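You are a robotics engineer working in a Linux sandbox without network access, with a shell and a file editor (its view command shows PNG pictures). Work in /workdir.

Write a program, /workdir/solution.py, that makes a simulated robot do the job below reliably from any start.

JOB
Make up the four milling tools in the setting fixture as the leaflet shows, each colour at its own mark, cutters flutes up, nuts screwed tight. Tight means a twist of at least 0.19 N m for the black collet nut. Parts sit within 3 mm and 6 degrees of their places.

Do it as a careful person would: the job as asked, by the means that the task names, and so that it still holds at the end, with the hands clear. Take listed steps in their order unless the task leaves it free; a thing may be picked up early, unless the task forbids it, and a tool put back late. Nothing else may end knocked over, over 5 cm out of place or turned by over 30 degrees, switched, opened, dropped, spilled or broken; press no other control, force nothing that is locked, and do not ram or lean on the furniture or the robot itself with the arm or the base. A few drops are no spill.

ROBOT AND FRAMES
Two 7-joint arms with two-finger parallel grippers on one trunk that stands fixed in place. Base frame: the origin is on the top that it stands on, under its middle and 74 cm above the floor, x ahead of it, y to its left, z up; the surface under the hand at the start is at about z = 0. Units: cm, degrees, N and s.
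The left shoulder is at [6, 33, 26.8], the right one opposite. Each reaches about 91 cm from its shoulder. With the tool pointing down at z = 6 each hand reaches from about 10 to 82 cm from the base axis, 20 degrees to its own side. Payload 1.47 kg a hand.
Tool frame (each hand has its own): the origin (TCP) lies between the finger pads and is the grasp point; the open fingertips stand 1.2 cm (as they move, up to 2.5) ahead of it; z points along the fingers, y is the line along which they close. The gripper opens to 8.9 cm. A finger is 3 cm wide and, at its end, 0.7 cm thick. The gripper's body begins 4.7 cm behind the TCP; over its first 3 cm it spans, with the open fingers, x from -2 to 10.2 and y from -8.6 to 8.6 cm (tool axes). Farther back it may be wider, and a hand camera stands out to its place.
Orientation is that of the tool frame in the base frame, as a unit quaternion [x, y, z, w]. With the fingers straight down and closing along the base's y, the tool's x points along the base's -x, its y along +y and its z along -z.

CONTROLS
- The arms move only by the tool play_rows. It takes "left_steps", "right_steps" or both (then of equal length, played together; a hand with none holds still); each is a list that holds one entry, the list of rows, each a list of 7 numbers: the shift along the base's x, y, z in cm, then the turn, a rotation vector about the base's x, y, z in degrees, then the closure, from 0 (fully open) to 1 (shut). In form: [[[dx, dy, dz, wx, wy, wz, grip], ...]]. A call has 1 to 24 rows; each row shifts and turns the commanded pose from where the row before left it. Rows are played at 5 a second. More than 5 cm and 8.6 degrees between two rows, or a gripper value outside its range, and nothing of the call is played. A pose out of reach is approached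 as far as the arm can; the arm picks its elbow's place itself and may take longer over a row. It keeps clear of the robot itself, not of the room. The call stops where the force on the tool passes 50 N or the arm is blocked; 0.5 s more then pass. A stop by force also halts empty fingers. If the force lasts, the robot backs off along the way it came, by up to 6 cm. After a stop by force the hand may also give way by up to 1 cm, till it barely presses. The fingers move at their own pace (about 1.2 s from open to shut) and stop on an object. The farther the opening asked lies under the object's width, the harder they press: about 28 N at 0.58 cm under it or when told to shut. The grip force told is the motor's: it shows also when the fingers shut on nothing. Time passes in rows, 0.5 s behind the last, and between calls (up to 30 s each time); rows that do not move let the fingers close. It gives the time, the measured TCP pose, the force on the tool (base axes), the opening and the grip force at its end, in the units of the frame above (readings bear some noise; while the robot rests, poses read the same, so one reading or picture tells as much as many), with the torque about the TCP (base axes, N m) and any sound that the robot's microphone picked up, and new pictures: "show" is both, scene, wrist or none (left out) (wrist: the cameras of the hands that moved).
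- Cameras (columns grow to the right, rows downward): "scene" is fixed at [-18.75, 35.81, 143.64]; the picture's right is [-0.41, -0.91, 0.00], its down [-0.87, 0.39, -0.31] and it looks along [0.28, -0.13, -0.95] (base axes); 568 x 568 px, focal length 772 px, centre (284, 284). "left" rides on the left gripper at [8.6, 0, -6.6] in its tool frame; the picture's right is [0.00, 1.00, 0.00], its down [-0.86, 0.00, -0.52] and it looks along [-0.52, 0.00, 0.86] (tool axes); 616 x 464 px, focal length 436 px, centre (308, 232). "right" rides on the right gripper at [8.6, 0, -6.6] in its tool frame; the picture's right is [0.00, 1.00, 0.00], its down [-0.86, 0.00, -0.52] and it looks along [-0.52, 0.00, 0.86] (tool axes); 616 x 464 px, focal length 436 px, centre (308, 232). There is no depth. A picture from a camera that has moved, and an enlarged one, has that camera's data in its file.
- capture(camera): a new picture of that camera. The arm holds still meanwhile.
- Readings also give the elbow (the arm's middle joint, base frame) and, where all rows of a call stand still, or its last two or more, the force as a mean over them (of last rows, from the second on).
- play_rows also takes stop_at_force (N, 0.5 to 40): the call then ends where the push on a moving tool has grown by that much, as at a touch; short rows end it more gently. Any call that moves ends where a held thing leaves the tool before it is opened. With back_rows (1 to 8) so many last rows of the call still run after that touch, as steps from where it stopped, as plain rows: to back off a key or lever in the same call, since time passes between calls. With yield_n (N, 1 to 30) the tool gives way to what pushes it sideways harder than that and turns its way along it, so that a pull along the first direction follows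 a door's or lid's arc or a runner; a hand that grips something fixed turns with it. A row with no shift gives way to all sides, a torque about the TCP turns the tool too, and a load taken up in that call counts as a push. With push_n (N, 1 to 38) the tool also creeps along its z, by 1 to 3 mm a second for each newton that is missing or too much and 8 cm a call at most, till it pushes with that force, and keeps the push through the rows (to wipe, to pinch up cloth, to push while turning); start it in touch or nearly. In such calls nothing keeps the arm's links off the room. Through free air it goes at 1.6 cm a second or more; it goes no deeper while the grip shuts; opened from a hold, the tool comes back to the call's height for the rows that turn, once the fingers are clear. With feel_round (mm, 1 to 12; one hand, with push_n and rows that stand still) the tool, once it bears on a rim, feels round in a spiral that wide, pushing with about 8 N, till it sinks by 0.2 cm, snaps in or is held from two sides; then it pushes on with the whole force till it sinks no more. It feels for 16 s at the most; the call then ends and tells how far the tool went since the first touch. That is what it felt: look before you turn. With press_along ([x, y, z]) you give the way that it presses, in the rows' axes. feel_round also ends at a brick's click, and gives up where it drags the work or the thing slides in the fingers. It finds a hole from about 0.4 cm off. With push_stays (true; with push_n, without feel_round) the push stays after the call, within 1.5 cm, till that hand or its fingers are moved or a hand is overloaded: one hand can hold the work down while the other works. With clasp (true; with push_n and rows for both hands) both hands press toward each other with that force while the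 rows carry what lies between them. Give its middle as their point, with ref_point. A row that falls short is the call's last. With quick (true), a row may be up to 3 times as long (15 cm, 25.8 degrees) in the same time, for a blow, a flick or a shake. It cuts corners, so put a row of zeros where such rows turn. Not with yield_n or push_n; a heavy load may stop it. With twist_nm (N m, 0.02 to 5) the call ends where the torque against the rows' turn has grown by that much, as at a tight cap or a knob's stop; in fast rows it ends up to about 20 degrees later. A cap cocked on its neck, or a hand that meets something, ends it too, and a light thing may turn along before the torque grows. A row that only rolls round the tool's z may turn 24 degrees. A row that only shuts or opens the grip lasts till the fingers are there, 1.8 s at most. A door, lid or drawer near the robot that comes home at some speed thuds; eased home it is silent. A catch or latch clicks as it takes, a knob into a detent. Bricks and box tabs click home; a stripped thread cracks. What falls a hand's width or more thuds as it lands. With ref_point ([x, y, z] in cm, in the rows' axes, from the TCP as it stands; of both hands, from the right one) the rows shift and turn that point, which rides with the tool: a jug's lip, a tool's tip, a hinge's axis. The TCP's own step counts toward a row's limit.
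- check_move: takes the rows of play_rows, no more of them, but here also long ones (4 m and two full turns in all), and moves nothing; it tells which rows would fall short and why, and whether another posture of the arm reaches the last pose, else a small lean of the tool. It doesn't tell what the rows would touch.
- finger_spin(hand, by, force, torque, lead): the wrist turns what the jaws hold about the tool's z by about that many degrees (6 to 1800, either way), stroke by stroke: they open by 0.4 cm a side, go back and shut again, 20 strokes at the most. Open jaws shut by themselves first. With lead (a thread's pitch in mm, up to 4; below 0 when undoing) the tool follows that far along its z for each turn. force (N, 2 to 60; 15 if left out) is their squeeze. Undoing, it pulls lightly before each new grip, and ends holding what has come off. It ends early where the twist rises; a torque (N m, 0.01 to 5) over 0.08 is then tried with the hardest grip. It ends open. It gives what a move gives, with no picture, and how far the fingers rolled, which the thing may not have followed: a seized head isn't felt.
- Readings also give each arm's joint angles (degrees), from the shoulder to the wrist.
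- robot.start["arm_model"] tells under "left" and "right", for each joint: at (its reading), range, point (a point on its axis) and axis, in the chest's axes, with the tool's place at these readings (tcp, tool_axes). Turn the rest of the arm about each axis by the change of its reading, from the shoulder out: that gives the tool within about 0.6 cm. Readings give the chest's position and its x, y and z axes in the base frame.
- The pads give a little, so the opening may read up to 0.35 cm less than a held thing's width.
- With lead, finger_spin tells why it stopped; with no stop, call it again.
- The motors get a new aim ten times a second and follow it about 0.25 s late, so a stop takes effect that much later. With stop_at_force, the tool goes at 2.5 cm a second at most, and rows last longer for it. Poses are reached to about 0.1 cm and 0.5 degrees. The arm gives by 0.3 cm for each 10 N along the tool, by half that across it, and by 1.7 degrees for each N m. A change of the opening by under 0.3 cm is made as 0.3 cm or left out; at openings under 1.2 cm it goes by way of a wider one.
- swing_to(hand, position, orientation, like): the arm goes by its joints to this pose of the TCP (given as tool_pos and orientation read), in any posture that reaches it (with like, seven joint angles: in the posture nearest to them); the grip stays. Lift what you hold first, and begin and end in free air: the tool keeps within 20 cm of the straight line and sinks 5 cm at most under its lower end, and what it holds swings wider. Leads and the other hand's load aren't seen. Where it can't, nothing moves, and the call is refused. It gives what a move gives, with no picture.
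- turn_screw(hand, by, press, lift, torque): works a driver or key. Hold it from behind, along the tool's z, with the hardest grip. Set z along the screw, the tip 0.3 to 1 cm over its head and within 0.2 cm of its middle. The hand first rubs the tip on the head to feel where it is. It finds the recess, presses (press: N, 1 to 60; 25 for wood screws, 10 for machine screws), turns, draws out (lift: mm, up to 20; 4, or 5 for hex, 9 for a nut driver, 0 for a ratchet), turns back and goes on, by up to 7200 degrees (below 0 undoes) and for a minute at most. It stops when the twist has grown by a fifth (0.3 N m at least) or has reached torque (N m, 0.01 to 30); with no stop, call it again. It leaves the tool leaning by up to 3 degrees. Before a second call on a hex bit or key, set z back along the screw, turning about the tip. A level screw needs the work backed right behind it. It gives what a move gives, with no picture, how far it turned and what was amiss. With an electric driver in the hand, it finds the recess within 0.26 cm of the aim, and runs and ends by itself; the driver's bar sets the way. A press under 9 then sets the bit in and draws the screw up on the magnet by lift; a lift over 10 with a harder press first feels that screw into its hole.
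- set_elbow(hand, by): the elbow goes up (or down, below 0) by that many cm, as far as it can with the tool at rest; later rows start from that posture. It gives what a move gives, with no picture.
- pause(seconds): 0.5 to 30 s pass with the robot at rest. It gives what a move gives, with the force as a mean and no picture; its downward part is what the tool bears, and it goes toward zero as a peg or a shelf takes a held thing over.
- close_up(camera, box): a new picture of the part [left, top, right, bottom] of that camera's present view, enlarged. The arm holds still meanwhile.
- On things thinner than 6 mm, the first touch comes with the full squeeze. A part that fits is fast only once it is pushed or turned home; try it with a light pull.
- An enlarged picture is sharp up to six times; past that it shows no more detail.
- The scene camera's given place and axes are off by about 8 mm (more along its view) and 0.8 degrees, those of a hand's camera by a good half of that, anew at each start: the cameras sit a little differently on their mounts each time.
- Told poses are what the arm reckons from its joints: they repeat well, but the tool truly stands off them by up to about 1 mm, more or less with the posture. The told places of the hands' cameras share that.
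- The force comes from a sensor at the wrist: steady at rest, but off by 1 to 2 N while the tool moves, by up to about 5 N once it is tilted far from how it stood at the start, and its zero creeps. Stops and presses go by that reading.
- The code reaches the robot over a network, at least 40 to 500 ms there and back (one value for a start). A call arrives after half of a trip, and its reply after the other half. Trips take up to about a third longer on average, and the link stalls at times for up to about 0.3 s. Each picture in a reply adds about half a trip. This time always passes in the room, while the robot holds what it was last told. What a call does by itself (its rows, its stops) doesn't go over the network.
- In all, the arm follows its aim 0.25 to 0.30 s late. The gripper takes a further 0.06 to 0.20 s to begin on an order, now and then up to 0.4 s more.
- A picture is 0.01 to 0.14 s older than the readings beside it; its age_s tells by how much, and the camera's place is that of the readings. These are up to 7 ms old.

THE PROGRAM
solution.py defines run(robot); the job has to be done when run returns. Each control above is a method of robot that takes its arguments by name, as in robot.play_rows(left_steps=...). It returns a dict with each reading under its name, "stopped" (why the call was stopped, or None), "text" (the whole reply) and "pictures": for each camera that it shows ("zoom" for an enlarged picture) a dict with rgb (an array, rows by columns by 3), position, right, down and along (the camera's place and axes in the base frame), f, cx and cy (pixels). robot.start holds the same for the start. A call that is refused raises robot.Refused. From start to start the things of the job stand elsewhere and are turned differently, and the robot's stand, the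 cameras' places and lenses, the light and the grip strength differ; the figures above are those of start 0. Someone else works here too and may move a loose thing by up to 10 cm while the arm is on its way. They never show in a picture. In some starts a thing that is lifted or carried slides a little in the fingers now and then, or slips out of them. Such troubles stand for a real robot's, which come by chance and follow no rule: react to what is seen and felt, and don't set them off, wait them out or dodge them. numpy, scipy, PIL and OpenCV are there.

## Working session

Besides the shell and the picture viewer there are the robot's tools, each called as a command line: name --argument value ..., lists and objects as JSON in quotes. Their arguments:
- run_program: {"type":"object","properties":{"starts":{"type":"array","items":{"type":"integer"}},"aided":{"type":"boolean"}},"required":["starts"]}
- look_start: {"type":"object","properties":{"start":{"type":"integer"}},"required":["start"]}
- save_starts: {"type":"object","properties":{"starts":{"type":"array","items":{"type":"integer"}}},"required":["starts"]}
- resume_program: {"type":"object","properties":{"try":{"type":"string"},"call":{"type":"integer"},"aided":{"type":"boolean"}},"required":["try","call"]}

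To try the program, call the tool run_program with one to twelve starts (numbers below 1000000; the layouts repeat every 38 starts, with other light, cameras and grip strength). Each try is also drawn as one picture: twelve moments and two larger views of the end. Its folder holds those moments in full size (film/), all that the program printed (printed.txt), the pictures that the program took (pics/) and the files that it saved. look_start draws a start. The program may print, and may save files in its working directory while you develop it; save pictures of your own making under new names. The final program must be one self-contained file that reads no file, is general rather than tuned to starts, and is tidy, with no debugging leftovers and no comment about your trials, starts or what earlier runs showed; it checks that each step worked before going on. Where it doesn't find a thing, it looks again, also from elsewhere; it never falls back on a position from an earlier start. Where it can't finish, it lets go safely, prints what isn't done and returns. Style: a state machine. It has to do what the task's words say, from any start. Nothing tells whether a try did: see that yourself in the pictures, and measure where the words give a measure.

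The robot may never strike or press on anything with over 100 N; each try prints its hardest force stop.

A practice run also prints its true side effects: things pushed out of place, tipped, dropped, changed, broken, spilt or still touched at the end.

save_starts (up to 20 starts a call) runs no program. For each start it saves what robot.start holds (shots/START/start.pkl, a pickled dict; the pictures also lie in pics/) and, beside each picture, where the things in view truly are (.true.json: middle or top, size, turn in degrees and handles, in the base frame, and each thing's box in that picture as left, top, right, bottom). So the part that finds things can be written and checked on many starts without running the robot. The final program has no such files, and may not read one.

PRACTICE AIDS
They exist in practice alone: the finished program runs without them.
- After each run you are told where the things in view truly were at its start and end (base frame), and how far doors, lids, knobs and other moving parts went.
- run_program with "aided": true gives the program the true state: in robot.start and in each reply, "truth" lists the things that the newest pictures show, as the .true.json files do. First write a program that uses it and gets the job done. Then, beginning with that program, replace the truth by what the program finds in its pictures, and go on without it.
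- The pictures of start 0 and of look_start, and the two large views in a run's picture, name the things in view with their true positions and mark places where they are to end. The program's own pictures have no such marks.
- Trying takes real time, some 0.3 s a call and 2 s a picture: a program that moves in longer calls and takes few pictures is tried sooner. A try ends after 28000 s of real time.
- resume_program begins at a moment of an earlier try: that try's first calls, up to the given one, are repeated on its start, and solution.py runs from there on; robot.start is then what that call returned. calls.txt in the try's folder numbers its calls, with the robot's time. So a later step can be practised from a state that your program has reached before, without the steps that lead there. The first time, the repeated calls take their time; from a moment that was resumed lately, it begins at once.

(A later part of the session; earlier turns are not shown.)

```bash
cd /workdir; sed -n 52,150p src/30_vision.py; cat src/60_arm.py
```

```text
    def scale_at(self, point):
        """Pixels to the cm."""
        return self.focal / max((point - self.eye) @ self.axes[:, 2], 0.5)

    def blank(self):
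        return np.zeros(self.rgb.shape[:2], np.uint8)

    def fill(self, canvas, points, value):
        """Draws the convex hull of points in space."""
        points = points[(points - self.eye) @ self.axes[:, 2] > 2.0]
        if len(points):
            pixels = np.round((self.project(points) - 0.5) * 16).astype(np.int32)
            cv2.fillConvexPoly(canvas, cv2.convexHull(pixels), value, shift=4)

    def smooth(self):
        return cv2.GaussianBlur(self.rgb.astype(np.float32) * self.camera.gains, (0, 0), 0.8)

    @cached_property
    def grain(self):
        """The edges' normals as cosine and sine of the double angle, fading where there is no edge."""
        dx, dy = (cv2.Sobel(self.smooth(), cv2.CV_32F, *order, scale=1 / 8) for order in ((1, 0), (0, 1)))
        xx, xy, yy = (np.mean(term, axis=2) for term in (dx * dx, dx * dy, dy * dy))
        return np.dstack([xx - yy, 2 * xy]) / (xx + yy + 6.0)[..., None]

    def mask(self, name):
        """Where the picture shows a paint, 'black', 'pale' or 'brown', or is 'free' of the fingers."""
        if not self._masks:
            hue, saturation, value = cv2.split(cv2.cvtColor(self.smooth() / 255, cv2.COLOR_RGB2HSV))
            fingers = self.blank()
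            for box in finger_boxes(self.opening):
                self.fill(fingers, self.pose.position + box_points(*box) @ self.pose.axes.T, 1)
            free = cv2.dilate(fingers, np.ones((7, 7))) == 0
            masks = {colour: (abs(wrap(hue - middle)) < spread) & (saturation > least) & (value * saturation > 0.04)
                     for colour, (middle, spread, least) in PAINTS.items()}
            masks["yellow"] &= (hue > 37.5) | (saturation > 0.74)
            brown = (abs(hue - 28) < 14) & (saturation > 0.3) & ~masks["yellow"]
            light = np.median(value[brown & free] if (brown & free).mean() > 0.05 else value[free])
            masks["black"] = (value < 0.4 * light) | ((value < 0.8 * light) & (saturation < 0.24))
            masks["pale"] = (value > light) & (saturation < 0.27)
            masks.update(brown=brown, free=free)
            self._masks = {key: (mask & free).astype(np.uint8) for key, mask in masks.items()}
        return self._masks[name]

    def without(self, bodies, parts=()):
        """This view, blind to where it shows the given clouds of points, and to the paint of the given parts."""
        blinded, rest = copy(self), self.mask("free").copy()
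        for points in bodies:
            self.fill(rest, points, 0)
        blinded._masks = {name: mask & rest for name, mask in self._masks.items()}
        for part in parts:
            rim = int(min(0.3 * self.scale_at(part.middle), 12)) + 1
            blinded._masks[part.colour] &= 1 - cv2.dilate(draw_paint(self, part), np.ones((2 * rim + 1,) * 2))
        return blinded

    def read(self, name, points):
        """The named mask at points in space; 0 outside the picture."""
        return pick(self.mask(name), self.project(points))

    def blobs(self, name, least=6, bridge=3):
        """Centre and area of each patch of the named mask."""
        mask = cv2.morphologyEx(self.mask(name), cv2.MORPH_CLOSE, np.ones((bridge, bridge)))
        _, _, stats, centres = cv2.connectedComponentsWithStats(mask)
        return [(centre + 0.5, area) for centre, area in zip(centres[1:], stats[1:, 4]) if area >= least]


def pick(image, pixels):
    column, row = np.floor(pixels[..., 0]).astype(int), np.floor(pixels[..., 1]).astype(int)
    inside = (column >= 0) & (column < image.shape[1]) & (row >= 0) & (row < image.shape[0])
    return image[row * inside, column * inside] * inside.astype(float)


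def sample(image, pixels):
    maps = np.clip(pixels - 0.5, -9, 9999).astype(np.float32)
    return cv2.remap(image, maps[..., 0], maps[..., 1], cv2.INTER_CUBIC, borderMode=cv2.BORDER_REPLICATE)


class Edges:
    """The edges that a view shows near the points of a model.

    drawn is the model's paint as the view should show it and seen is the paint that it does show.
    Where the model's paint ends, only an edge at which the seen paint ends likewise is taken.
    """

    def __init__(self, view, points, tangents, drawn, seen, reach):
        pixels, normals = view.project_edge(points, tangents)
        offsets = np.arange(-reach - 3, reach + 3.01, 0.5)
        lines = pixels[:, None] + offsets[:, None] * normals[:, None]
        colour, paint = sample(view.smooth(), lines), pick(seen, lines)
        slope = np.linalg.norm(colour[:, 7:-5] - colour[:, 5:-7], axis=2)
        side = pick(drawn, pixels + 1.6 * normals) - pick(drawn, pixels - 1.6 * normals)
        rise = (paint[:, 12:] + paint[:, 9:-3] - paint[:, 3:-9] - paint[:, :-12]) / 2
        agrees = (side[:, None] == 0) | (rise * side[:, None] >= 0.5) | (reach <= 3)
        peak = (slope[:, 1:-1] >= slope[:, :-2]) & (slope[:, 1:-1] > slope[:, 2:]) & (slope[:, 1:-1] > 4)
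        merit = slope[:, 1:-1] * peak * agrees[:, 1:-1] * np.exp(-(offsets[7:-7] / reach) ** 2)
        best, each = merit.argmax(axis=1) + 1, np.arange(len(points))
        before, top, after = (slope[each, best + step] for step in (-1, 0, 1))
        found = offsets[6:-6][best] + 0.25 * (before - after) / np.minimum(before - 2 * top + after, -1e-6)
        in_sight = pick(view.mask("free"), pixels) > 0


# ---------------------------------------------------------------- the arms

HIGH = 38.0             # a height of the TCP that clears everything on the bench
TRAVEL_GAP = 2.2
BERTH = 3.0             # how much wider the way round the light leaflet is
UPPER_ARM, FOREARM, FOREARM_KINK = 29.77, 35.12, 12.75
WRIST_BACK, WRIST_ASIDE = 24.7, 7.6
WRIST_NEAREST, WRIST_FARTHEST, PADS_NEAREST, MOST_ROLL = 15.5, 63.3, 10.5, 158.0
PARKED_JOINTS = [-60, -18, 0, 110, 0, 88, -30]
STILL = [0.0] * 6


def least_width(part):
    """Fingers that close farther than this do not hold the part."""
    return 0.4 * part.shape.width


class Link:
    """The robot and its latest readings."""

    def __init__(self, robot):
        self.robot, self.latest = robot, robot.start


class Arm:
    """One arm. Its roll is the yaw of the tool counted from the direction in which the arm reaches out."""

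    def __init__(self, link, name):
        self.link, self.name, self.side = link, name, 1 if name == "left" else -1
        self.base, other_base = ARM_BASES[::self.side]
        self.shoulder, self.other_shoulder = ARM_BASES[::self.side] + link.latest["chest position"][2] * UP
        self.posts = np.vstack([circle(self.base, 6.5, 99), circle(other_base, 8.5, 99), circle(POLE, 3.0, 99)])
        self.camera, self.opening = Camera(), FULL_OPENING
        self.fixture = None     # the fixture as this arm reckons it
        self.held = None        # the part in the fingers, in the tool frame

    def reading(self, name):
        return np.array(self.link.latest[f"{self.name}_{name}"], float)

    @property
    def pose(self):
        return Pose(self.reading("tool_pos"), Rotation.from_quat(self.reading("orientation")).as_matrix())

    @property
    def width(self):
        return float(self.reading("width"))

    @property
    def stopped(self):
        return self.link.latest["stopped"]

    def azimuth(self, place):
        return heading(place - self.base)

    def polar(self, pose=None):
        """Radius, azimuth, height, roll, pitch and bank of a pose; by default of the present one."""
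        roll = 0.0
        if pose is None:
            joints = self.reading("joint angles")
            pose, roll = self.pose, self.side * joints[6]
        (yaw, pitch, bank), azimuth = attitude(pose.axes), self.azimuth(pose.position)
        return np.array([flat_distance(pose.position, self.base), azimuth, pose.position[2],
                         roll + wrap(yaw - azimuth - roll), pitch, bank])

    def from_polar(self, radius, azimuth, height, roll, *tilts):
        return Pose(self.base + radius * direction(azimuth) + height * UP, tool_axes(azimuth + roll, *tilts))

    def posture(self, pose):
        """With the elbow on top: the wrist's place, its bend, and the roll of forearm and hand."""
        fingers = pose.axes[:, 2]
        back = pose.position - WRIST_BACK * fingers
        forearm = direction(self.azimuth(back))
        for _ in range(3):
            aside = unit(forearm - (forearm @ fingers) * fingers)
            reach = back - WRIST_ASIDE * aside - self.shoulder
            stretch, outward = np.sqrt(reach @ reach), unit(reach * [1, 1, 0])
            cosine = (stretch ** 2 + FOREARM ** 2 - UPPER_ARM ** 2) / (2 * stretch * FOREARM)
            slope = np.arcsin(reach[2] / stretch) - np.arccos(min(cosine, 1)) - np.radians(FOREARM_KINK)
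            forearm = np.cos(slope) * outward + np.sin(slope) * UP
        bent, under = unit(fingers - (fingers @ forearm) * forearm), np.sin(slope) * outward - np.cos(slope) * UP
        cosines = [forearm @ fingers, bent @ under, aside @ pose.axes[:, 0]]
        return self.shoulder + reach, *np.degrees(np.arccos(np.clip(cosines, -1, 1)))

    def strain(self, pose):
        """A cost that grows toward the limits of the joints, and is infinite beyond them."""
        wrist, bend, *rolls = self.posture(pose)
        stretch = np.linalg.norm(wrist - self.shoulder)
        pads = pose.position[:, None] + np.outer(pose.axes[:, 1], (-3.8, 0, 3.8))
        off_bases = min(flat_distance(pads, base).min() for base in ARM_BASES) - PADS_NEAREST
        spare = min(stretch - WRIST_NEAREST, WRIST_FARTHEST - stretch, 3 * off_bases)
        if spare < 0 or max(rolls) > MOST_ROLL:
            return np.inf
        reach = wrist - self.base
        along = np.clip((POLE - self.base)[:2] @ reach[:2] / (reach[:2] @ reach[:2]), 0, 1)
        crowding = max(11 - flat_distance(self.base + along * reach, POLE), 0) ** 2 / 2
        crowding += max(26 - np.linalg.norm(pose.position - 20 * pose.axes[:, 2] - self.other_shoulder), 0) ** 2 / 20
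        return max(2.0 - spare, 0) ** 2 + 1.5 * (max(rolls) / MOST_ROLL) ** 6 + crowding

    def cost(self, pose, opening, obstacles):
        """The strain of a pose together with a cost for each part of the hand that comes close to something."""
        strain = self.strain(pose)
        if strain == np.inf:
            return strain
        gaps = clearances(pose, hand_boxes(opening), np.vstack([obstacles, self.posts]))
        liked = np.where(np.arange(len(gaps)) < len(finger_boxes(opening)), 1.2, 3.0)
        return np.inf if gaps.min() < 0.05 else strain + 1.4 * liked @ np.maximum(1 - gaps / liked, 0) ** 3

    def gap(self, pose, obstacles, held):
        """How far the hand stays from the obstacles, and a held part too, even if it swings down."""
        if not held:
            return clearances(pose, hand_boxes(FULL_OPENING), obstacles).min()
        boxes = hand_boxes(held.shape.width) + [tuple(zip(held.cloud.min(axis=0), held.cloud.max(axis=0)))]
        side, reach = (-held.shape.radius, held.shape.radius), abs((held.cloud - PINCH) @ held.axis).max()
        hanging = clearances(Pose(pose.position + pose.axes @ PINCH, np.eye(3)), [(side, side, (-reach, 0))], obstacles)
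        return min(*clearances(pose, boxes, obstacles), *hanging)

    def route(self, goal, obstacles, start=None, held=None):
        """Poses that lead up, straight or round the shoulder over the obstacles, and down toward the goal as far as is clear."""
        def clear_height(pose, z):
            while self.gap(pose.no_lower_than(z), obstacles, held) < TRAVEL_GAP:
                z += 0.5
            return z

        first, last, routes = self.polar(start), self.polar(goal), []
        radius, azimuth, height, roll, *tilts = last - first
        arc = np.radians(abs(azimuth)) * max(first[0], last[0])
        count = int(max(np.linalg.norm([radius, height, arc]) / 4.2, np.linalg.norm([azimuth + roll, *tilts]) / 8.2)) + 2
        straight = -arc * np.radians(abs(azimuth)) / 8
        for bow in (straight, 0.0, -0.24 * arc):
            polars = np.linspace(first, last, count)
            polars[:, 0] += bow * np.sin(np.linspace(0, np.pi, count))
            way, floor = [self.from_polar(*polar) for polar in polars], min(first[2], last[2])
            for pose in way:
                floor = clear_height(pose, floor)
            way = [pose.no_lower_than(floor) for pose in way]
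            trouble = max(min(self.cost(pose, FULL_OPENING, obstacles[:0]), 50) for pose in way)
            routes.append((floor + 0.3 * abs(bow - straight) + trouble, way[int(floor <= first[2]):count - int(floor <= last[2])]))
        return min(routes, key=lambda pair: pair[0])[1] + [goal.no_lower_than(clear_height(goal, last[2]))]

    def within_reach(self, pose):
        """The pose, drawn in as far as keeps the elbow from being stretched through."""
        reach = self.posture(pose)[0] - self.shoulder
        return pose.moved(-unit(reach) * max(np.linalg.norm(reach) - WRIST_FARTHEST - 0.3, 0))

    def steps(self, poses):
        """Shift and turn from each pose to the next, beginning at the present one."""
        return [np.concatenate([b.position - a.position, turn_vector(b.axes @ a.axes.T)])
                for a, b in zip([self.pose, *poses], poses)]

    def arguments(self, rows):
        closure = 1 - self.opening / FULL_OPENING
        return {f"{self.name}_steps": [[[*map(float, row), float(closure)] for row in rows]]}

    def can_follow(self, poses):
        try:
            return "fall short" not in self.link.robot.check_move(**self.arguments(self.steps(poses)))["text"]
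        except self.link.robot.Refused:
            return False

    def play(self, rows, look=False, **options):
        """Plays the rows till one is stopped. With look it gives a view from where they end."""
        rows = list(rows) + [STILL] * (2 if look else 0)
        while rows:
            now, rows = rows[:24], rows[24:]
            show = "wrist" if look and not rows else "none"
            self.link.latest = self.link.robot.play_rows(**self.arguments(now), show=show, **options)
            if self.stopped:
                return None
        if look:
            return View(self.link.latest["pictures"][self.name], self.camera, self.reading("tool_pos"), self.width)
        return None

    def follow(self, poses, stride=4.8, **options):
        rows = []
        for step in self.steps([self.within_reach(pose) for pose in poses]):
            count = int(max(np.linalg.norm(step[:3]) / stride, np.linalg.norm(step[3:]) / 8.5)) + 1
            rows += [step / count] * count
        return self.play(rows, **options)

    def go(self, *poses, **options):
        """Follows the poses and makes sure of the arrival, with the held part."""
        view = self.follow(poses, **options)
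        reason = self.stopped
        self.check_hold()
        if self.held and reason and "left the tool" in reason:      # it has only settled between the fingers
            passed = np.argmin([np.linalg.norm(pose.position - self.pose.position) for pose in poses])
            return self.go(*poses[passed:], **options)
        miss = self.steps(poses[-1:])[0]
        if reason or np.linalg.norm(miss[:3]) > 0.7 or np.linalg.norm(miss[3:]) > 3:
            raise Trouble(f"the {self.name} hand did not get there: {reason or 'out of reach'}")
        return view

    def travel(self, goal, obstacles, look=False):
        """Goes to the goal over the obstacles, and feels its way down where they are near."""
        way = self.route(goal, obstacles, held=self.held)
        if way[-1].position[2] < goal.position[2] + 0.6:
            return self.go(*way[:-1], goal, look=look)
        self.go(*way)
        return self.go(goal, stride=0.5, stop_at_force=6, look=look)

    def check_hold(self):
        if self.held and self.stopped:
            self.play([STILL] * 2)
        if self.held and self.width < least_width(self.held):
            part, self.held = self.held, None
            raise PartLost(f"the {part} has left the fingers")

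    def grip(self, opening):
        self.opening = opening
        self.play([STILL])
        if self.stopped:
            self.play([STILL] * 5)

    def roll_by(self, angle, pace=23.5, **options):
        """Turns the upright tool about its own axis; gives the angle through which it went."""
        count, before = int(abs(angle) / pace) + 1, self.polar()[3]
        self.play([[0, 0, 0, 0, 0, angle / count]] * count, **options)
        return self.polar()[3] - before

    @property
    def twisted(self):
        """Whether the elbow has drifted from its place over the arm."""
        return abs(self.reading("joint angles")[2]) > 35

    def park(self, obstacles):
        """Goes out of the way, and there back into its usual posture."""
        pose = self.from_polar(38.0, 60.0 * self.side, HIGH, -30.0 * self.side)
        self.travel(pose, obstacles)
        if self.twisted:
            self.link.latest = self.link.robot.swing_to(hand=self.name, position=pose.position.tolist(), like=PARKED_JOINTS,
                                                        orientation=Rotation.from_matrix(pose.axes).as_quat().tolist())

    def cloud(self):
        """Points well round the hand, the forearm and the upper arm."""
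        joints = self.pose.position, self.pose.position - WRIST_BACK * self.pose.axes[:, 2], self.reading("elbow"), self.shoulder
        return np.vstack([circle(point, 11.0, point[2] + 11) for a, b in zip(joints, joints[1:]) for point in np.linspace(a, b, 6)])


def vantage(target, distance, yaw, pitch=0.0):
    """The pose from which the hand's camera looks at the target."""
    axes = tool_axes(yaw, pitch)
    return Pose(target - axes @ (CAMERA_PLACE + distance * CAMERA_AXES[:, 2]), axes)
```

```bash
cd /workdir; cat src/70_plan.py
```

```text
# ---------------------------------------------------------------- planning a transfer

THREAD_DEPTH, THREAD_PITCH = 0.45, 0.15
YAWS, BANKS = np.arange(0.0, 360.0, 15.0), (0, -14, 14, -25, 25)
HOVER = 2.0             # of a held part's foot over the entry


@dataclass(frozen=True, eq=False)
class Grip:
    """The ends of the pads on a part, at the height hold along it."""
    part: Part
    hold: float
    yaw: float
    pitch: float = 0.0
    bank: float = 0.0

    @cached_property
    def axes(self):
        return tool_axes(self.yaw, self.pitch, self.bank)

    @cached_property
    def skew(self):
        """The angle between the part and the pads; at 90 degrees it is gripped by its ends."""
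        return 0.0 if self.part.standing else abs(angle_between(self.part.axis, self.axes[:, 1]) - 90)

    def width_at(self, skew):
        shape, (cosine, sine, _) = self.part.shape, direction(min(skew, 89.0))
        across = 2 * shape.radius_at(self.hold + np.array([-0.6, 0, 0.6])).max()
        along = min(2 * max(self.hold, shape.length - self.hold), (3 + across * sine) / cosine)
        return across * cosine + along * sine

    @cached_property
    def width(self):
        """Of the part where the fingers first meet it."""
        return self.width_at(self.skew)

    @cached_property
    def shut(self):
        """The opening once they hold it."""
        return self.part.shape.length if self.skew > 80 else self.width_at(0.0)

    @property
    def opening(self):
        return min(self.width + (2.0 if self.part.standing else 1.0), FULL_OPENING)

    @cached_property
    def depth(self):
        """How far the pads reach past the part's middle; its floor limits that."""
        bank = np.radians(abs(self.bank))
        room = self.part.at(self.hold)[2] - self.part.floor - 0.08 - (self.opening / 2 + 0.7) * np.sin(bank)
        return min(0.55 if self.part.standing else 1.3, room / np.cos(bank))

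    @property
    def bite(self):
        """The depth where the pads meet the part; one that lies askew meets their higher corner too."""
        corner = 2.5 * abs(np.sin(np.radians(self.pitch))) * (self.skew > 7)
        return self.depth - corner - fingertip_lead(self.shut) + fingertip_lead(self.width)

    @cached_property
    def pose(self):
        lead, pitch = fingertip_lead(self.shut), np.radians(self.pitch)
        down, pinch = np.array([-np.sin(pitch), 0, np.cos(pitch)]), np.array([-np.clip(1.4 * pitch, -0.5, 0.5), 0, lead - 1])
        pinch += down * (abs(down) @ [1.5, 0, lead] - down @ pinch - self.depth)
        return Pose(self.part.at(self.hold) - self.axes @ pinch, self.axes)

    @property
    def over(self):
        """The pose with the fingertips well over the part."""
        return self.pose.raised(self.part.cloud[:, 2].max() - self.part.at(self.hold)[2] + self.depth + 2.8)

    @cached_property
    def held(self):
        """The part in the tool frame; unless it is gripped by its ends, the pads set it square."""
        part = self.pose.to_tool(replace(self.part, floor=0.0))
        if self.skew > 50:
            return part
        return part.moved(0.0, turn_onto(part.axis, part.axis * [1, 0, 1]), part.at(self.hold))


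def lean(part, yaw):
    """The angle by which a part's top leans toward yaw."""
    return np.degrees(np.arctan2(part.axis @ direction(yaw), part.axis[2]))


def lift_out(part):
    """How far a part is lifted to be free of what it stands in."""
    return max(part.floor - part.cloud[:, 2].min(), 0) + 1.0


def seat(fixture, kind, colour):
    """The part of that kind as it stands when it has been put in at that colour's station."""
    part = upright(kind, "black" if kind == "nut" else colour, fixture.hole(colour), shape_of(kind, colour).seated, PLATE_TOP)
    return replace(part, slot=direction(fixture.yaw + 90)) if kind == "holder" else part


def plunge(seated):
    """How far the hand goes down from hovering to seating."""
    return seated.shape.entry + HOVER - seated.foot[2]


def bring(axes, held, goal):
    """The pose, turned much as the given axes are, in which the held part lies as the goal does."""
    pose = Pose(np.zeros(3), axes)
    part = pose.to_base(held)
    rotation = turn_onto(part.axis, goal.axis)
    if goal.slot is not None and part.slot is not None:
        twist = wrap(heading(goal.slot) - heading(rotation @ part.slot), 180)
        rotation = turn(UP * twist * (abs(twist) < 20)) @ rotation
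    return pose.moved(goal.foot - part.foot, rotation, part.foot)


@dataclass(frozen=True, eq=False)
class Plan:
    """Which arm takes a part in which grip, and the axes of its hand where it puts it."""
    cost: float
    arm: Arm
    grip: Grip
    put: np.ndarray
    stopover: Part = None   # the part as it is laid on the bench, if it needs a new grip to get to its station

    def kinship(self, other):
        """How much the two plans have in common, from 0 to 5."""
        alike = [(a * b).sum() > 2.7 for a, b in ((self.grip.axes, other.grip.axes), (self.put, other.put))]
        return (self.arm is other.arm) * (1 + 2 * sum(alike))

    def hover(self, held, goal):
        return bring(self.put, held, goal).raised(3.0 if self.stopover else plunge(goal))


class Planner:
    """Finds the ways to take a part to its station."""

    def __init__(self, arms, bench, part, colour):
        self.arms, self.bench, self.part = arms, bench, part
        self.seats = {arm: seat(arm.fixture, part.kind, colour) for arm in arms}
        self.obstacles, self.round_seat = (bench.obstacles(but) for but in ([part], [part, *bench.stack(colour)]))
        self.way_out = bench.way_out(part)
        self.square_grips, self.onward = cache(self.square_grips), cache(self.onward)

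    def rated(self, arm, grips):
        """Those of the grips that the arm can take, as (cost, grip), the best first."""
        found = []
        for grip in grips:
            if abs(grip.pitch) > 95 or grip.bite < 0.1 + 0.1 * grip.part.shape.width or grip.width > FULL_OPENING - 0.7:
                continue
            obstacles = self.round_seat if grip.part is self.seats[arm] else self.obstacles
            cost = arm.cost(grip.pose, grip.opening, obstacles)
            if cost < np.inf and grip.part is self.part and self.way_out.any():
                cost += arm.cost(grip.pose.moved(self.way_out), grip.width, obstacles)
            if cost < np.inf and clearances(grip.pose, body_boxes(grip.opening)[1:], grip.part.cloud).min() > 0.3:
                cost += arm.strain(grip.pose.raised(8.0)) / 2 + abs(grip.pitch) / 20 + abs(grip.bank) / 8
                found += [(cost, grip)] if cost < np.inf else []
        return sorted(found, key=lambda pair: pair[0])

    def square_grips(self, arm, part, slant):
        """The rated grips that close squarely across the part, with that angle between the fingers and its axis."""
        if abs(part.axis[2]) < 0.978:
            yaws, banks = heading(part.axis) + np.array([0.0, 180.0]), BANKS if part is self.part else BANKS[:1]
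        else:
            yaws, banks = YAWS + (0.0 if part.slot is None else heading(part.slot)), BANKS[:1]
        hold = part.shape.hold if part.standing else part.shape.holds[0]
        return self.rated(arm, [Grip(part, hold, yaw, wrap(slant - lean(part, yaw)), bank) for yaw in yaws for bank in banks])

    def pair_up(self, arm, takes, puts):
        """For each grip at the start, the plan with the best grip at the station."""
        def extra(take, put):
            first, last = (wrap(grip.yaw - arm.azimuth(grip.part.foot)) for grip in (take, put))
            if take.part.slot is None:
                return abs(first - last) / 300
            to_slot, to_key = (wrap(grip.yaw - heading(grip.part.slot), 180) for grip in (take, put))
            return abs(first - last) / 300 + abs(to_slot) / 60 + 8 * (abs(wrap(to_slot - to_key, 180)) > 1)

        return [min((Plan(cost + more + extra(take, put), arm, take, put.axes) for more, put in puts),
                    key=lambda plan: plan.cost) for cost, take in takes if puts]

    def direct(self, part):
        """Plans from that pose of the part to its station, with ever more slant till there are enough good ones."""
        found = []
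        for slant, arm in product(sorted(range(-90, 91, 10), key=abs), self.arms):
            if part.standing and sum(plan.cost < abs(slant) / 10 for plan in found) > 5:
                break
            takes = self.square_grips(arm, part, slant)
            found += takes and self.pair_up(arm, takes, self.square_grips(arm, self.seats[arm], slant))
        return found

    def onward(self, place, tilt, yaw):
        """The least cost of the way to the station from that pose on the bench."""
        axis = turn(tilt * direction(yaw + 90)) @ UP
        laid = on_bench(Part(self.part.kind, self.part.colour, place - axis * self.part.shape.length / 2, axis))
        return min((plan.cost for plan in self.direct(laid)), default=np.inf)

    def stopovers(self):
        """Plans that lay the part on the open bench, so that it can go on to its station from there."""
        part, found = self.part, []
        spots = [(place, room - part.shape.length / 2) for place, room in self.bench.open_spots([part])]
        holds, banks = ([part.shape.hold], BANKS[:1]) if part.standing else (part.shape.holds, BANKS)
        grips = [Grip(part, *choice) for choice in product(holds, YAWS + heading(part.axis), range(-30, 51, 10), banks)]
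        for arm in self.arms:
            takes = [(cost + self.awkwardness(grip), grip) for cost, grip in self.rated(arm, grips)]
            ways = [(cost + abs(pitch) / 20, grip, pitch) for cost, grip in takes for pitch in self.resting_pitches(grip)]
            for (cost, grip, pitch), (place, room), yaw in product(sorted(ways, key=lambda way: way[0])[:8], spots, YAWS[::2]):
                put = tool_axes(yaw, pitch, grip.bank)
                laid = Pose(place, put).to_base(grip.held)
                laid = on_bench(replace(laid, foot=place - laid.axis * part.shape.length / 2, slot=None))
                cost += arm.cost(bring(put, grip.held, laid).raised(1.0), grip.opening, self.obstacles)
                if cost < np.inf and room > 2.0:
                    rest = (0, 0) if laid.standing else (90, round(heading(laid.axis) / 30) * 30)
                    found.append(Plan(cost + self.onward(tuple(place), *rest) + 1 + 10 / room, arm, grip, put, laid))
        return [plan for plan in found if plan.cost < np.inf]

    def awkwardness(self, grip):
        """A cost for a grip that is askew or far from the part's middle."""
        return 4 * np.sin(np.radians(2 * grip.skew)) + grip.skew / 60 + abs(grip.hold - self.part.shape.balance) * 0.7

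    def resting_pitches(self, grip):
        """The pitches of the hand at which the part, let go on the bench, stays upright or comes to lie on its side."""
        part, now = self.part, lean(self.part, grip.yaw)
        if part.tilt < 50:
            leans = [0] if part.kind in ("collet", "nut") else [-70, 70]
        else:
            leans = [now] if part.tilt < 125 else [-110, 110]
        return [pitch for pitch in wrap(grip.pitch + now - np.array(leans)) if -41 < pitch < 61]

    def rehearsal(self, plan):
        """A few poses along the whole way of the plan, for the robot to check."""
        arm, grip, goal = plan.arm, plan.grip, plan.stopover or self.seats[plan.arm]
        there = arm.route(grip.over, self.bench.obstacles(berth=BERTH))
        across = arm.route(plan.hover(grip.held, goal), self.bench.obstacles([self.part], BERTH), grip.pose, grip.held)
        return [*thinned(there), grip.pose, *thinned(across), bring(plan.put, grip.held, goal)]


def thinned(poses):
    return [poses[i] for i in sorted({*np.linspace(0, max(len(poses) - 2, 0), 9).astype(int), len(poses) - 1})]


def free_sweep(arm, bench, colour):
    """The cost and the widest range of roll in which this arm can turn the nut of that station."""
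    nut = seat(arm.fixture, "nut", colour)
    obstacles, rolls = bench.obstacles(but=bench.stack(colour)), np.arange(-140.0, 141.0, 10.0)
    poses = [Grip(nut, nut.shape.hold, arm.azimuth(nut.foot) + roll).pose.raised(-THREAD_DEPTH) for roll in rolls]
    boxes, tall = hand_boxes(nut.shape.width + 1), np.vstack([arm.posts, *bench.sheet()])
    free = [clearances(pose, boxes, obstacles).min() > 0.4 and clearances(pose, boxes, tall).min() > 2.5 for pose in poses]
    spans = [(low, high) for low, high in combinations(range(len(rolls)), 2) if all(free[low:high + 1])]
    low, high = max(spans, key=lambda span: span[1] - span[0], default=(0, 0))
    middle = poses[(low + high) // 2]
    cost = arm.strain(middle) + arm.strain(middle.raised(8.0)) + (30 / (high - low) if high - low > 5 else np.inf)
    return cost, rolls[low], rolls[high]
```

```bash
cd /workdir; cat src/80_job.py; cat tmp/p_chaos.py; cat tmp/build.sh
```

```text
# ---------------------------------------------------------------- the state machine

TIGHT = 0.28            # the twist that a nut has to bear; the job asks for 0.19
MOST_TRIES = 10         # with one part
AIMS = ((0, 0), (0, 0), (0.25, 0), (-0.25, 0), (0, 0.25), (0, -0.25))


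class State(Enum):
    SURVEY = auto()
    CHOOSE = auto()
    SEARCH = auto()
    APPROACH = auto()
    GRASP = auto()
    CARRY = auto()
    LAY_DOWN = auto()
    INSPECT = auto()
    INSERT = auto()
    RELEASE = auto()
    SCREW = auto()
    RECOVER = auto()
    FINISH = auto()
    DONE = auto()


class Job:
    """Each state is the method of that name; it gives the next state."""

    def __init__(self, robot):
        link = Link(robot)
        self.arms = [Arm(link, "left"), Arm(link, "right")]
        self.arm = self.arms[0]         # the one at work; the other is parked
        self.bench = Bench()
        self.kind = self.colour = None  # the step at hand
        self.plan = self.view = self.aims = None
        self.last_seen = {}             # step -> where its part has gone out of sight
        self.tight, self.tries, self.failed = set(), Counter(), []

    @property
    def step(self):
        return self.kind, self.colour

    @property
    def grip(self):
        return self.plan.grip

    @property
    def seat(self):
        return seat(self.arm.fixture, *self.step)

    # ------------------------------------------------------------ moving and looking

    def travel(self, goal, look=False):
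        return self.arm.travel(goal, self.bench.obstacles(berth=BERTH), look)

    def park(self):
        self.arm.park(self.bench.obstacles(berth=BERTH))

    def use(self, arm):
        """Makes that arm the one at work, in a posture that is fit to start from."""
        if arm is not self.arm or arm.twisted:
            self.park()
            self.arm = arm

    def look_around(self, target, distance, rolls, pitch=0.0, helper=None, most=9):
        """Views of the target from those sides that the arm at work, or else its helper, can get to."""
        arm, views = helper or self.arm, []
        arm.opening = FULL_OPENING
        near, wide = (np.vstack([self.bench.obstacles(berth=berth), *[self.arm.cloud()] * bool(helper)]) for berth in (0, BERTH))
        for roll in rolls if helper else sorted(rolls, reverse=bool(arm.polar()[3] > 0)):
            pose = vantage(target, distance, arm.azimuth(target) + roll, pitch)
            if len(views) < most and arm.cost(pose, FULL_OPENING, near) < 2 and arm.can_follow(thinned(arm.route(pose, wide))):
                with suppress(Trouble):
                    views.append(arm.travel(pose, wide, look=True))
        if helper:
            helper.park(wide)
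        return views

    def find_fixture(self):
        for x, y in product((33.0, 48.0), (0.0, 25.0, -15.0)):
            fixture, _ = find_marks(self.travel(Pose(np.array([x, y, HIGH]), tool_axes(0.0, 12.0)), look=True))
            if fixture:
                return fixture
        raise Trouble("the fixture was not found")

    def calibrate_arm(self, views):
        arm, fixture = self.arm, self.bench.fixture
        for distance in (21.0, 26.0):
            views = views + self.look_around(fixture.origin, distance, (-110, 0, 110))
            arm.fixture, share = calibrate(arm.camera, views, fixture)
            print(" calibration", arm.name, arm.fixture, share, arm.camera.mount.round(2), arm.camera.gains.round(2))  # DEV
            if share > 0.5:
                return
        raise Trouble(f"the {arm.name} camera does not show the fixture clearly")

    def arms_for(self, place):
        """Both arms, first the one that is better placed to look there."""
        return sorted(self.arms, key=lambda arm: abs(flat_distance(place, arm.base) - 38) - 8 * (arm is self.arm))

    def candidates(self):
        return [part for part in self.bench.loose if (part.kind, part.colour) == (self.kind, self.seat.colour)]

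    def height_over_seat(self, views):
        """How far over its seat the views show the part at hand, if they show it upright at its station."""
        others = [part for part in self.bench.stack(self.colour) if part.kind != self.kind]
        shifts = np.pad(box_points((-0.1, 0.1), (-0.1, 0.1), (-0.7 if self.kind == "nut" else -0.2, 1.6), 0.1), ((0, 0), (0, 3)))
        alike, found = best_motion(views, self.seat, shifts, others)
        found = fit_part(views, found, (0.1, 0.1, 0.1, 3, 3, 3), others=others)
        print(" seated", found, round(alike, 2), (found.middle - self.seat.middle).round(2), round(found.tilt, 1))  # DEV
        return found.foot[2] - self.seat.foot[2] if alike > 0.38 and found.tilt < 5 else np.inf

    def note_if_seated(self, views):
        """Takes the step as done if the views show its part in place."""
        if self.height_over_seat(views) < (0.6 if self.kind == "cutter" else 0.25):
            self.bench.fitted[self.step] = self.seat
            self.last_seen.pop(self.step, None)
        return self.step in self.bench.fitted

    def leads(self, origin):
        """Looks over the bench from the origin outward, and yields the places that are worth a closer look."""
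        sought = self.seat
        tried = [origin] if origin[2] < PLATE_TOP else [sought.middle] if flat_distance(origin, sought.foot) < 4 else []
        yield from tried
        spots = [origin, *self.bench.fixture.to_base(list(product((-12, 14), (-50, -25, 0, 25, 50), [0])))]
        for spot in sorted(spots, key=lambda spot: flat_distance(spot, origin)):
            views = []
            for arm in self.arms_for(spot):
                if len(views) < 2:
                    self.use(arm)
                    views += self.look_around(spot * [1, 1, 0], 42.0, (-100, -35, 35, 100), 10.0)
            traces = self.bench.traces(views, sought.kind, sought.colour)
            traces.sort(key=lambda trace: flat_distance(trace[1], origin) / 25 - trace[0])
            print(" leads", spot.round(), *["%.1f@%.0f,%.0f,%.0f" % (a, *b) for a, b in traces[:8]])  # DEV
            for _, point in traces[:12]:
                if all(np.linalg.norm(point - other) > 3 for other in tried):
                    tried.append(point)
                    yield point

    def examine(self, point):
        """Looks closely at a place; tells whether the part at hand was found there."""
        bench, sought, views = self.bench, self.seat, []
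        for arm, (pitch, rolls) in product(self.arms_for(point), ((0, (-120, -40, 40, 120)), (22, (-140, -80, 0, 80, 140)))):
            self.use(arm)
            views += self.look_around(point, 26.0, rolls, pitch)
            if len(views) < 2:
                continue
            if flat_distance(point, sought.foot) < 3 and self.note_if_seated(views):
                return True
            blinded = bench.unexplained(views)
            near = [place for support, place in sightings(blinded, sought.kind, sought.colour)
                    if support > 1.4 and np.linalg.norm(place - point) < 6]
            if near and bench.add_if_shown(blinded, find_pose(blinded, sought.kind, sought.colour, near[0])):
                return True
            if len(views) > (5 if near else 3):
                break
        return False

    def make_plan(self, part):
        """The best plan for the part that the robot can follow, if there is one. Its arm is then at work."""
        planner = Planner(self.arms, self.bench, part, self.colour)
        plans, complete = planner.direct(part), False
        shunned = [plan for plan in self.failed if flat_distance(plan.grip.part.foot, part.foot) < 2]

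        def cost(plan):
            return plan.cost + sum(plan.kinship(other) for other in shunned)

        for _ in range(40):
            if not complete and min(map(cost, plans), default=np.inf) > 10:
                plans, complete = plans + planner.stopovers(), True
            if not plans:
                break
            plan = min(plans, key=cost)
            self.use(plan.arm)
            if self.arm.can_follow(planner.rehearsal(plan)):
                print(" plan", part, part.foot.round(2), round(part.tilt), part.floor, self.arm.name, "cost %.1f hold %.1f w %.1f" % (plan.cost, plan.grip.hold, plan.grip.width), np.round(attitude(plan.grip.axes)), np.round(attitude(plan.put)), plan.stopover and plan.stopover.middle.round())  # DEV
                return plan
            print(" rejected", plan.arm.name, round(plan.cost, 1), np.round(attitude(plan.grip.axes)), np.round(attitude(plan.put)), bool(plan.stopover))  # DEV
            plans.remove(plan)
            shunned.append(plan)
        return None

    def locate(self, views, reach):
        """Takes the true place of the part at hand from close views. One that has fallen may be hidden from them."""
        part = self.grip.part
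        alike, guess = best_motion(views, part, level_shifts(reach if part.standing else 0.4))
        print(" locate", part, round(alike, 2), (guess.foot - part.foot).round(2))  # DEV
        if alike > PRESENT:
            found = fit_part(views, guess, (0.5, 0.5, 0.04, 0.3, 0.3, 1.0))
            self.bench.forget(part)
            self.bench.loose.append(found if part.slot is None else find_slot(views, found))
            self.plan = replace(self.plan, grip=replace(self.grip, part=self.bench.loose[-1]))
        elif part.standing:
            raise Trouble(f"the {part} is no longer where it was")

    def let_go(self, clear_of):
        """Opens the fingers and lifts them over that height; gives a view from there."""
        arm = self.arm
        arm.held = None
        arm.grip(min(arm.width + 2.0, FULL_OPENING))
        return arm.go(arm.pose.no_lower_than(clear_of + 5.5), stride=2.0, look=True)

    def set_down(self, pose, place):
        """Lowers the hand toward the pose till the held part touches its place, and lets go of it."""
        self.arm.follow([pose.raised(-0.3)], stride=0.3, stop_at_force=4)
        self.last_seen[self.step] = place.middle
        self.let_go(place.cloud[:, 2].max())

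    # ------------------------------------------------------------ the states

    def survey(self):
        """Finds fixture, leaflet and parts, and calibrates both cameras."""
        for self.arm in sorted(self.arms, key=lambda arm: -arm.side * arm.pose.position[1]):
            self.arm.go(self.arm.pose.no_lower_than(HIGH))
            self.park()
        bench, views, far = self.bench, [], {}
        bench.fixture = self.find_fixture()
        for arm in self.arms:
            self.use(arm)
            far[arm] = [self.travel(vantage(bench.fixture.origin, 40.0, 0.0, 10.0), look=True)]
            side = np.array([34.0, bench.fixture.origin[1] + 35.0 * arm.side, 0.0])
            views += far[arm] + self.look_around(side, 48.0, (-120, -40, 40, 120))
        bench.leaflet, _ = find_leaflet(views, bench.fixture)
        for arm in reversed(self.arms):
            self.use(arm)
            self.calibrate_arm(far[arm])
        for view in views:
            view.refresh()
        bench.fixture = self.arm.fixture
        bench.leaflet, _ = find_leaflet(views, bench.fixture)
        for kind in KINDS:
            bench.take_stock(views, kind)
        return State.CHOOSE

    def choose(self):
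        """Takes up the next step of the leaflet that is still open."""
        for self.kind, self.colour in product(KINDS, COLOURS):
            ready = len(self.bench.stack(self.colour)) == KINDS.index(self.kind)
            slack = self.kind == "nut" and self.step in self.bench.fitted and self.colour not in self.tight
            if (ready or slack) and self.tries[self.step] < MOST_TRIES:
                self.tries[self.step] += 1
                if slack:
                    return State.SCREW
                return State.APPROACH if self.candidates() and self.step not in self.last_seen else State.SEARCH
        return State.FINISH

    def search(self):
        """Looks for the part, first where it was last and then all over the bench."""
        origin = self.last_seen.pop(self.step, self.seat.middle)
        if any(self.examine(point) for point in self.leads(origin)) or self.candidates():
            return State.CHOOSE if self.step in self.bench.fitted else State.APPROACH
        self.tries[self.step] += MOST_TRIES // 2
        raise Trouble(f"the {self.seat} is nowhere to be seen")

    def approach(self):
        """Plans the transfer, goes over the part and looks at it."""
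        for part in sorted(self.candidates(), key=lambda part: (part.standing, flat_distance(part.foot, self.seat.foot))):
            self.plan = self.make_plan(part)
            if self.plan:
                self.arm.opening = self.grip.opening
                self.view = self.travel(self.grip.over, look=True)
                self.locate([self.view], 2.0)
                return State.GRASP
        self.plan = None
        self.tries[self.step] += MOST_TRIES // 2
        raise Trouble(f"no hand can take the {self.seat} to its place")

    def grasp(self):
        arm = self.arm
        view = arm.go(self.grip.over, self.grip.pose.raised(0.2), stride=0.5, stop_at_force=8, look=True)
        self.locate([self.view, view], 0.5)
        part = self.grip.part
        arm.go(self.grip.pose)
        arm.grip(0.0)
        if not least_width(part) < arm.width < self.grip.width + 0.5:
            raise Trouble(f"the fingers did not close on the {part}")
        arm.held = self.grip.held.moved((self.grip.pose.position - arm.pose.position) @ arm.pose.axes * [1, 0, 1])
        self.bench.forget(part)
        free = arm.pose.moved(self.bench.way_out(part)).raised(0.5)
        arm.go(free, free.raised(lift_out(part)), stride=0.5, stop_at_force=20)
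        return State.CARRY

    def carry(self):
        """Takes the part over its place, and sees whether it is still held as it was gripped."""
        self.view = self.travel(self.plan.hover(self.arm.held, self.plan.stopover or self.seat), look=True)
        if self.plan.stopover:
            return State.LAY_DOWN
        self.aims = list(AIMS)
        alike = likeness(self.view, self.view.pose.to_base(self.arm.held))[0]
        print(" firm", round(alike, 2))  # DEV
        return State.INSERT if self.grip.part.standing and alike > 0.45 else State.INSPECT

    def lay_down(self):
        self.set_down(bring(self.plan.put, self.arm.held, self.plan.stopover), self.plan.stopover)
        return State.CHOOSE

    def inspect(self):
        """The other hand looks from the side at how the part is held."""
        arm = self.arm
        helper, target = self.arms[arm is self.arms[0]], arm.pose.to_base(arm.held).at(self.grip.hold / 2)

        def insight(roll):
            _, across, ahead = direction(helper.azimuth(target) + roll) @ arm.pose.axes
            return abs(across) + ahead

        rolls = sorted(range(-150, 151, 30), key=insight, reverse=True)
        views = self.look_around(target, 36.0, rolls, -20.0, helper, most=2)
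        arm.check_hold()
        arm.held = find_held([self.view, *views], arm.held, self.grip.hold)
        self.travel(self.plan.hover(arm.held, self.seat))
        return State.INSERT

    def insert(self):
        """Lowers the part till it touches. If it has not gone in by then, lifts it again."""
        arm, goal = self.arm, self.seat
        aim = tool_axes(attitude(self.plan.put)[0])[:, :2] @ self.aims.pop(0)
        hover = self.plan.hover(arm.held, goal).moved(aim)
        arm.follow([hover, hover.raised(-HOVER - 0.5)], stride=0.25, stop_at_force=5)
        if not arm.stopped:
            arm.follow([hover.raised(-plunge(goal) - 0.5)], stride=0.45, stop_at_force=5)
        touched = arm.stopped
        arm.check_hold()
        print(" proud", round(arm.pose.to_base(arm.held).foot[2] - goal.foot[2], 2), bool(touched))  # DEV
        if touched and arm.pose.to_base(arm.held).foot[2] < goal.shape.caught:
            return State.RELEASE
        self.view = arm.go(hover, stride=1.0, look=True)
        if not self.aims:
            raise Trouble(f"the {goal} does not go in")
        return State.INSPECT

    def release(self):
        """Lets go of the part and makes sure that it is home."""
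        self.last_seen[self.step] = self.seat.middle
        view = self.let_go(max(part.cloud[:, 2].max() for part in (self.seat, *self.bench.stack(self.colour))))
        if not self.note_if_seated([view]):
            raise PartLost(f"the {self.seat} is not seen in its place")
        return State.CHOOSE

    def screw(self):
        """Turns the nut on, stroke by stroke, till it bears the twist."""
        sweeps = {arm: free_sweep(arm, self.bench, self.colour) for arm in self.arms}
        self.use(min(self.arms, key=lambda arm: sweeps[arm][0] + (arm is not self.arm)))
        arm, (_, low, high) = self.arm, sweeps[self.arm]
        nut, turned = self.seat, 0.0

        def on_nut(roll):
            sunk = min(turned / 360 * THREAD_PITCH, THREAD_DEPTH)
            return Grip(nut, nut.shape.hold, arm.azimuth(nut.foot) + roll).pose.raised(-sunk)

        def take_hold(roll):
            """Grips the nut anew at that roll; gives the twist that the wrist reads unloaded."""
            arm.grip(nut.shape.width + 1.0)
            arm.roll_by(roll - arm.polar()[3])
            arm.go(on_nut(roll))
            zero = arm.reading("ft_torque")[2]
            arm.grip(0.0)
            if abs(arm.width - nut.shape.width) > 0.35:
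                raise Trouble("the fingers did not close on the nut")
            return zero

        def pull_tight():
            zero = take_hold(max(arm.polar()[3], low + 60))
            arm.roll_by(-36, pace=3.0, twist_nm=TIGHT, push_n=3)
            for _ in range(6):
                arm.roll_by(-4, pace=3.0)
                if arm.reading("ft_torque")[2] - zero >= TIGHT:
                    return True
            return False

        arm.opening = nut.shape.width + 2.0
        self.travel(on_nut(high).raised(8.0))
        arm.go(on_nut(high), stride=0.5, stop_at_force=8)
        while True:
            take_hold(high)
            turned += max(-arm.roll_by(low - high, push_n=3, twist_nm=0.15), 200 if arm.stopped else 50)
            if arm.stopped and pull_tight():
                break
            if turned > 1800:
                raise Trouble("the nut turns without getting tight")
        print(" tight", round(turned), arm.reading("ft_torque")[2])  # DEV
        self.view = self.let_go(nut.shape.entry)
        self.height_over_seat([self.view])  # DEV
        self.tight.add(self.colour)
        return State.CHOOSE

    def recover(self):
        """Frees the hand after a step that went wrong; a part that it still holds goes back to where it was."""
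        arm = self.arm
        if arm.held:
            self.travel(self.grip.pose.raised(lift_out(self.grip.part) + HOVER))
            self.set_down(self.grip.pose, self.grip.part)
        else:
            self.let_go(min(arm.pose.position[2] + 2.0, 20.0))
        return State.CHOOSE

    def finish(self):
        self.park()
        return State.DONE

    def after(self, state, trouble):
        """The state that follows on a trouble."""
        print(f"{state.name.lower()}: {trouble}")
        if isinstance(trouble, PartLost):
            self.last_seen.setdefault(self.step, self.arm.pose.position)
        elif self.plan and state in (State.APPROACH, State.GRASP, State.CARRY, State.INSPECT, State.INSERT):
            self.failed.append(self.plan)
            self.bench.forget(self.grip.part)
            self.last_seen[self.step] = self.grip.part.middle
        if state is State.RECOVER:
            self.arm.held = None
        return {State.SURVEY: State.FINISH, State.RECOVER: State.CHOOSE, State.FINISH: State.DONE}.get(state, State.RECOVER)

    def report(self):
        undone = [f"{colour} {kind} not fitted" for kind, colour in product(KINDS, COLOURS)
                  if (kind, colour) not in self.bench.fitted]
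        undone += [f"{colour} nut not tight" for colour in COLOURS if colour not in self.tight]
        print("Not done: " + ", ".join(undone) if undone else "All four tools are made up.")


def run(robot):
    job, state = Job(robot), State.SURVEY
    while state is not State.DONE:
        try:
            print(" STATE", state.name, job.kind, job.colour)  # DEV
            state = getattr(job, state.name.lower())()
        except (Trouble, robot.Refused) as trouble:
            state = job.after(state, trouble)
    job.report()
# dev only: opens the fingers at a random moment of the carry
_RNG=np.random.default_rng(); _LEFT=dict(holder=2,collet=3,cutter=4,nut=2); _T0[1]=4500
_carry=Job.carry
def carry(s):
    if s.tries[s.step]>1 or _RNG.random()>_LEFT[s.kind]/(4-COLOURS.index(s.colour)): return _carry(s)
    _LEFT[s.kind]-=1; arm=s.arm; rows=[]
    for step in arm.steps(arm.route(s.plan.hover(arm.held,s.plan.stopover or s.seat),s.bench.obstacles(berth=BERTH),held=arm.held)):
        count=int(max(np.linalg.norm(step[:3])/4.8,np.linalg.norm(step[3:])/8.5))+1; rows+=[step/count]*count
    rows=(rows+[STILL]*3)[:24]; k=_RNG.integers(1,len(rows)); rows=rows[:k+3]
    arm.opening=arm.width+1.0
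    a=arm.arguments(rows)
    for r in a[arm.name+'_steps'][0][:k]: r[6]=1.0
    arm.held=None; arm.link.latest=_SPY.play_rows(**a)
    raise PartLost('CHAOS %s'%s.seat)
Job.carry=carry
def screw(s): s.tight.add(s.colour); return State.CHOOSE
Job.screw=screw
#!/bin/bash
# build.sh final | dev [extra patch files]
cd /workdir
if [ "$1" = final ]; then cat src/*.py | grep -v '# DEV$' > solution.py
else shift; cat src/*.py tmp/dev.py "$@" > solution.py; fi
python3 -m py_compile solution.py && wc -l solution.py; rm -rf __pycache__
```

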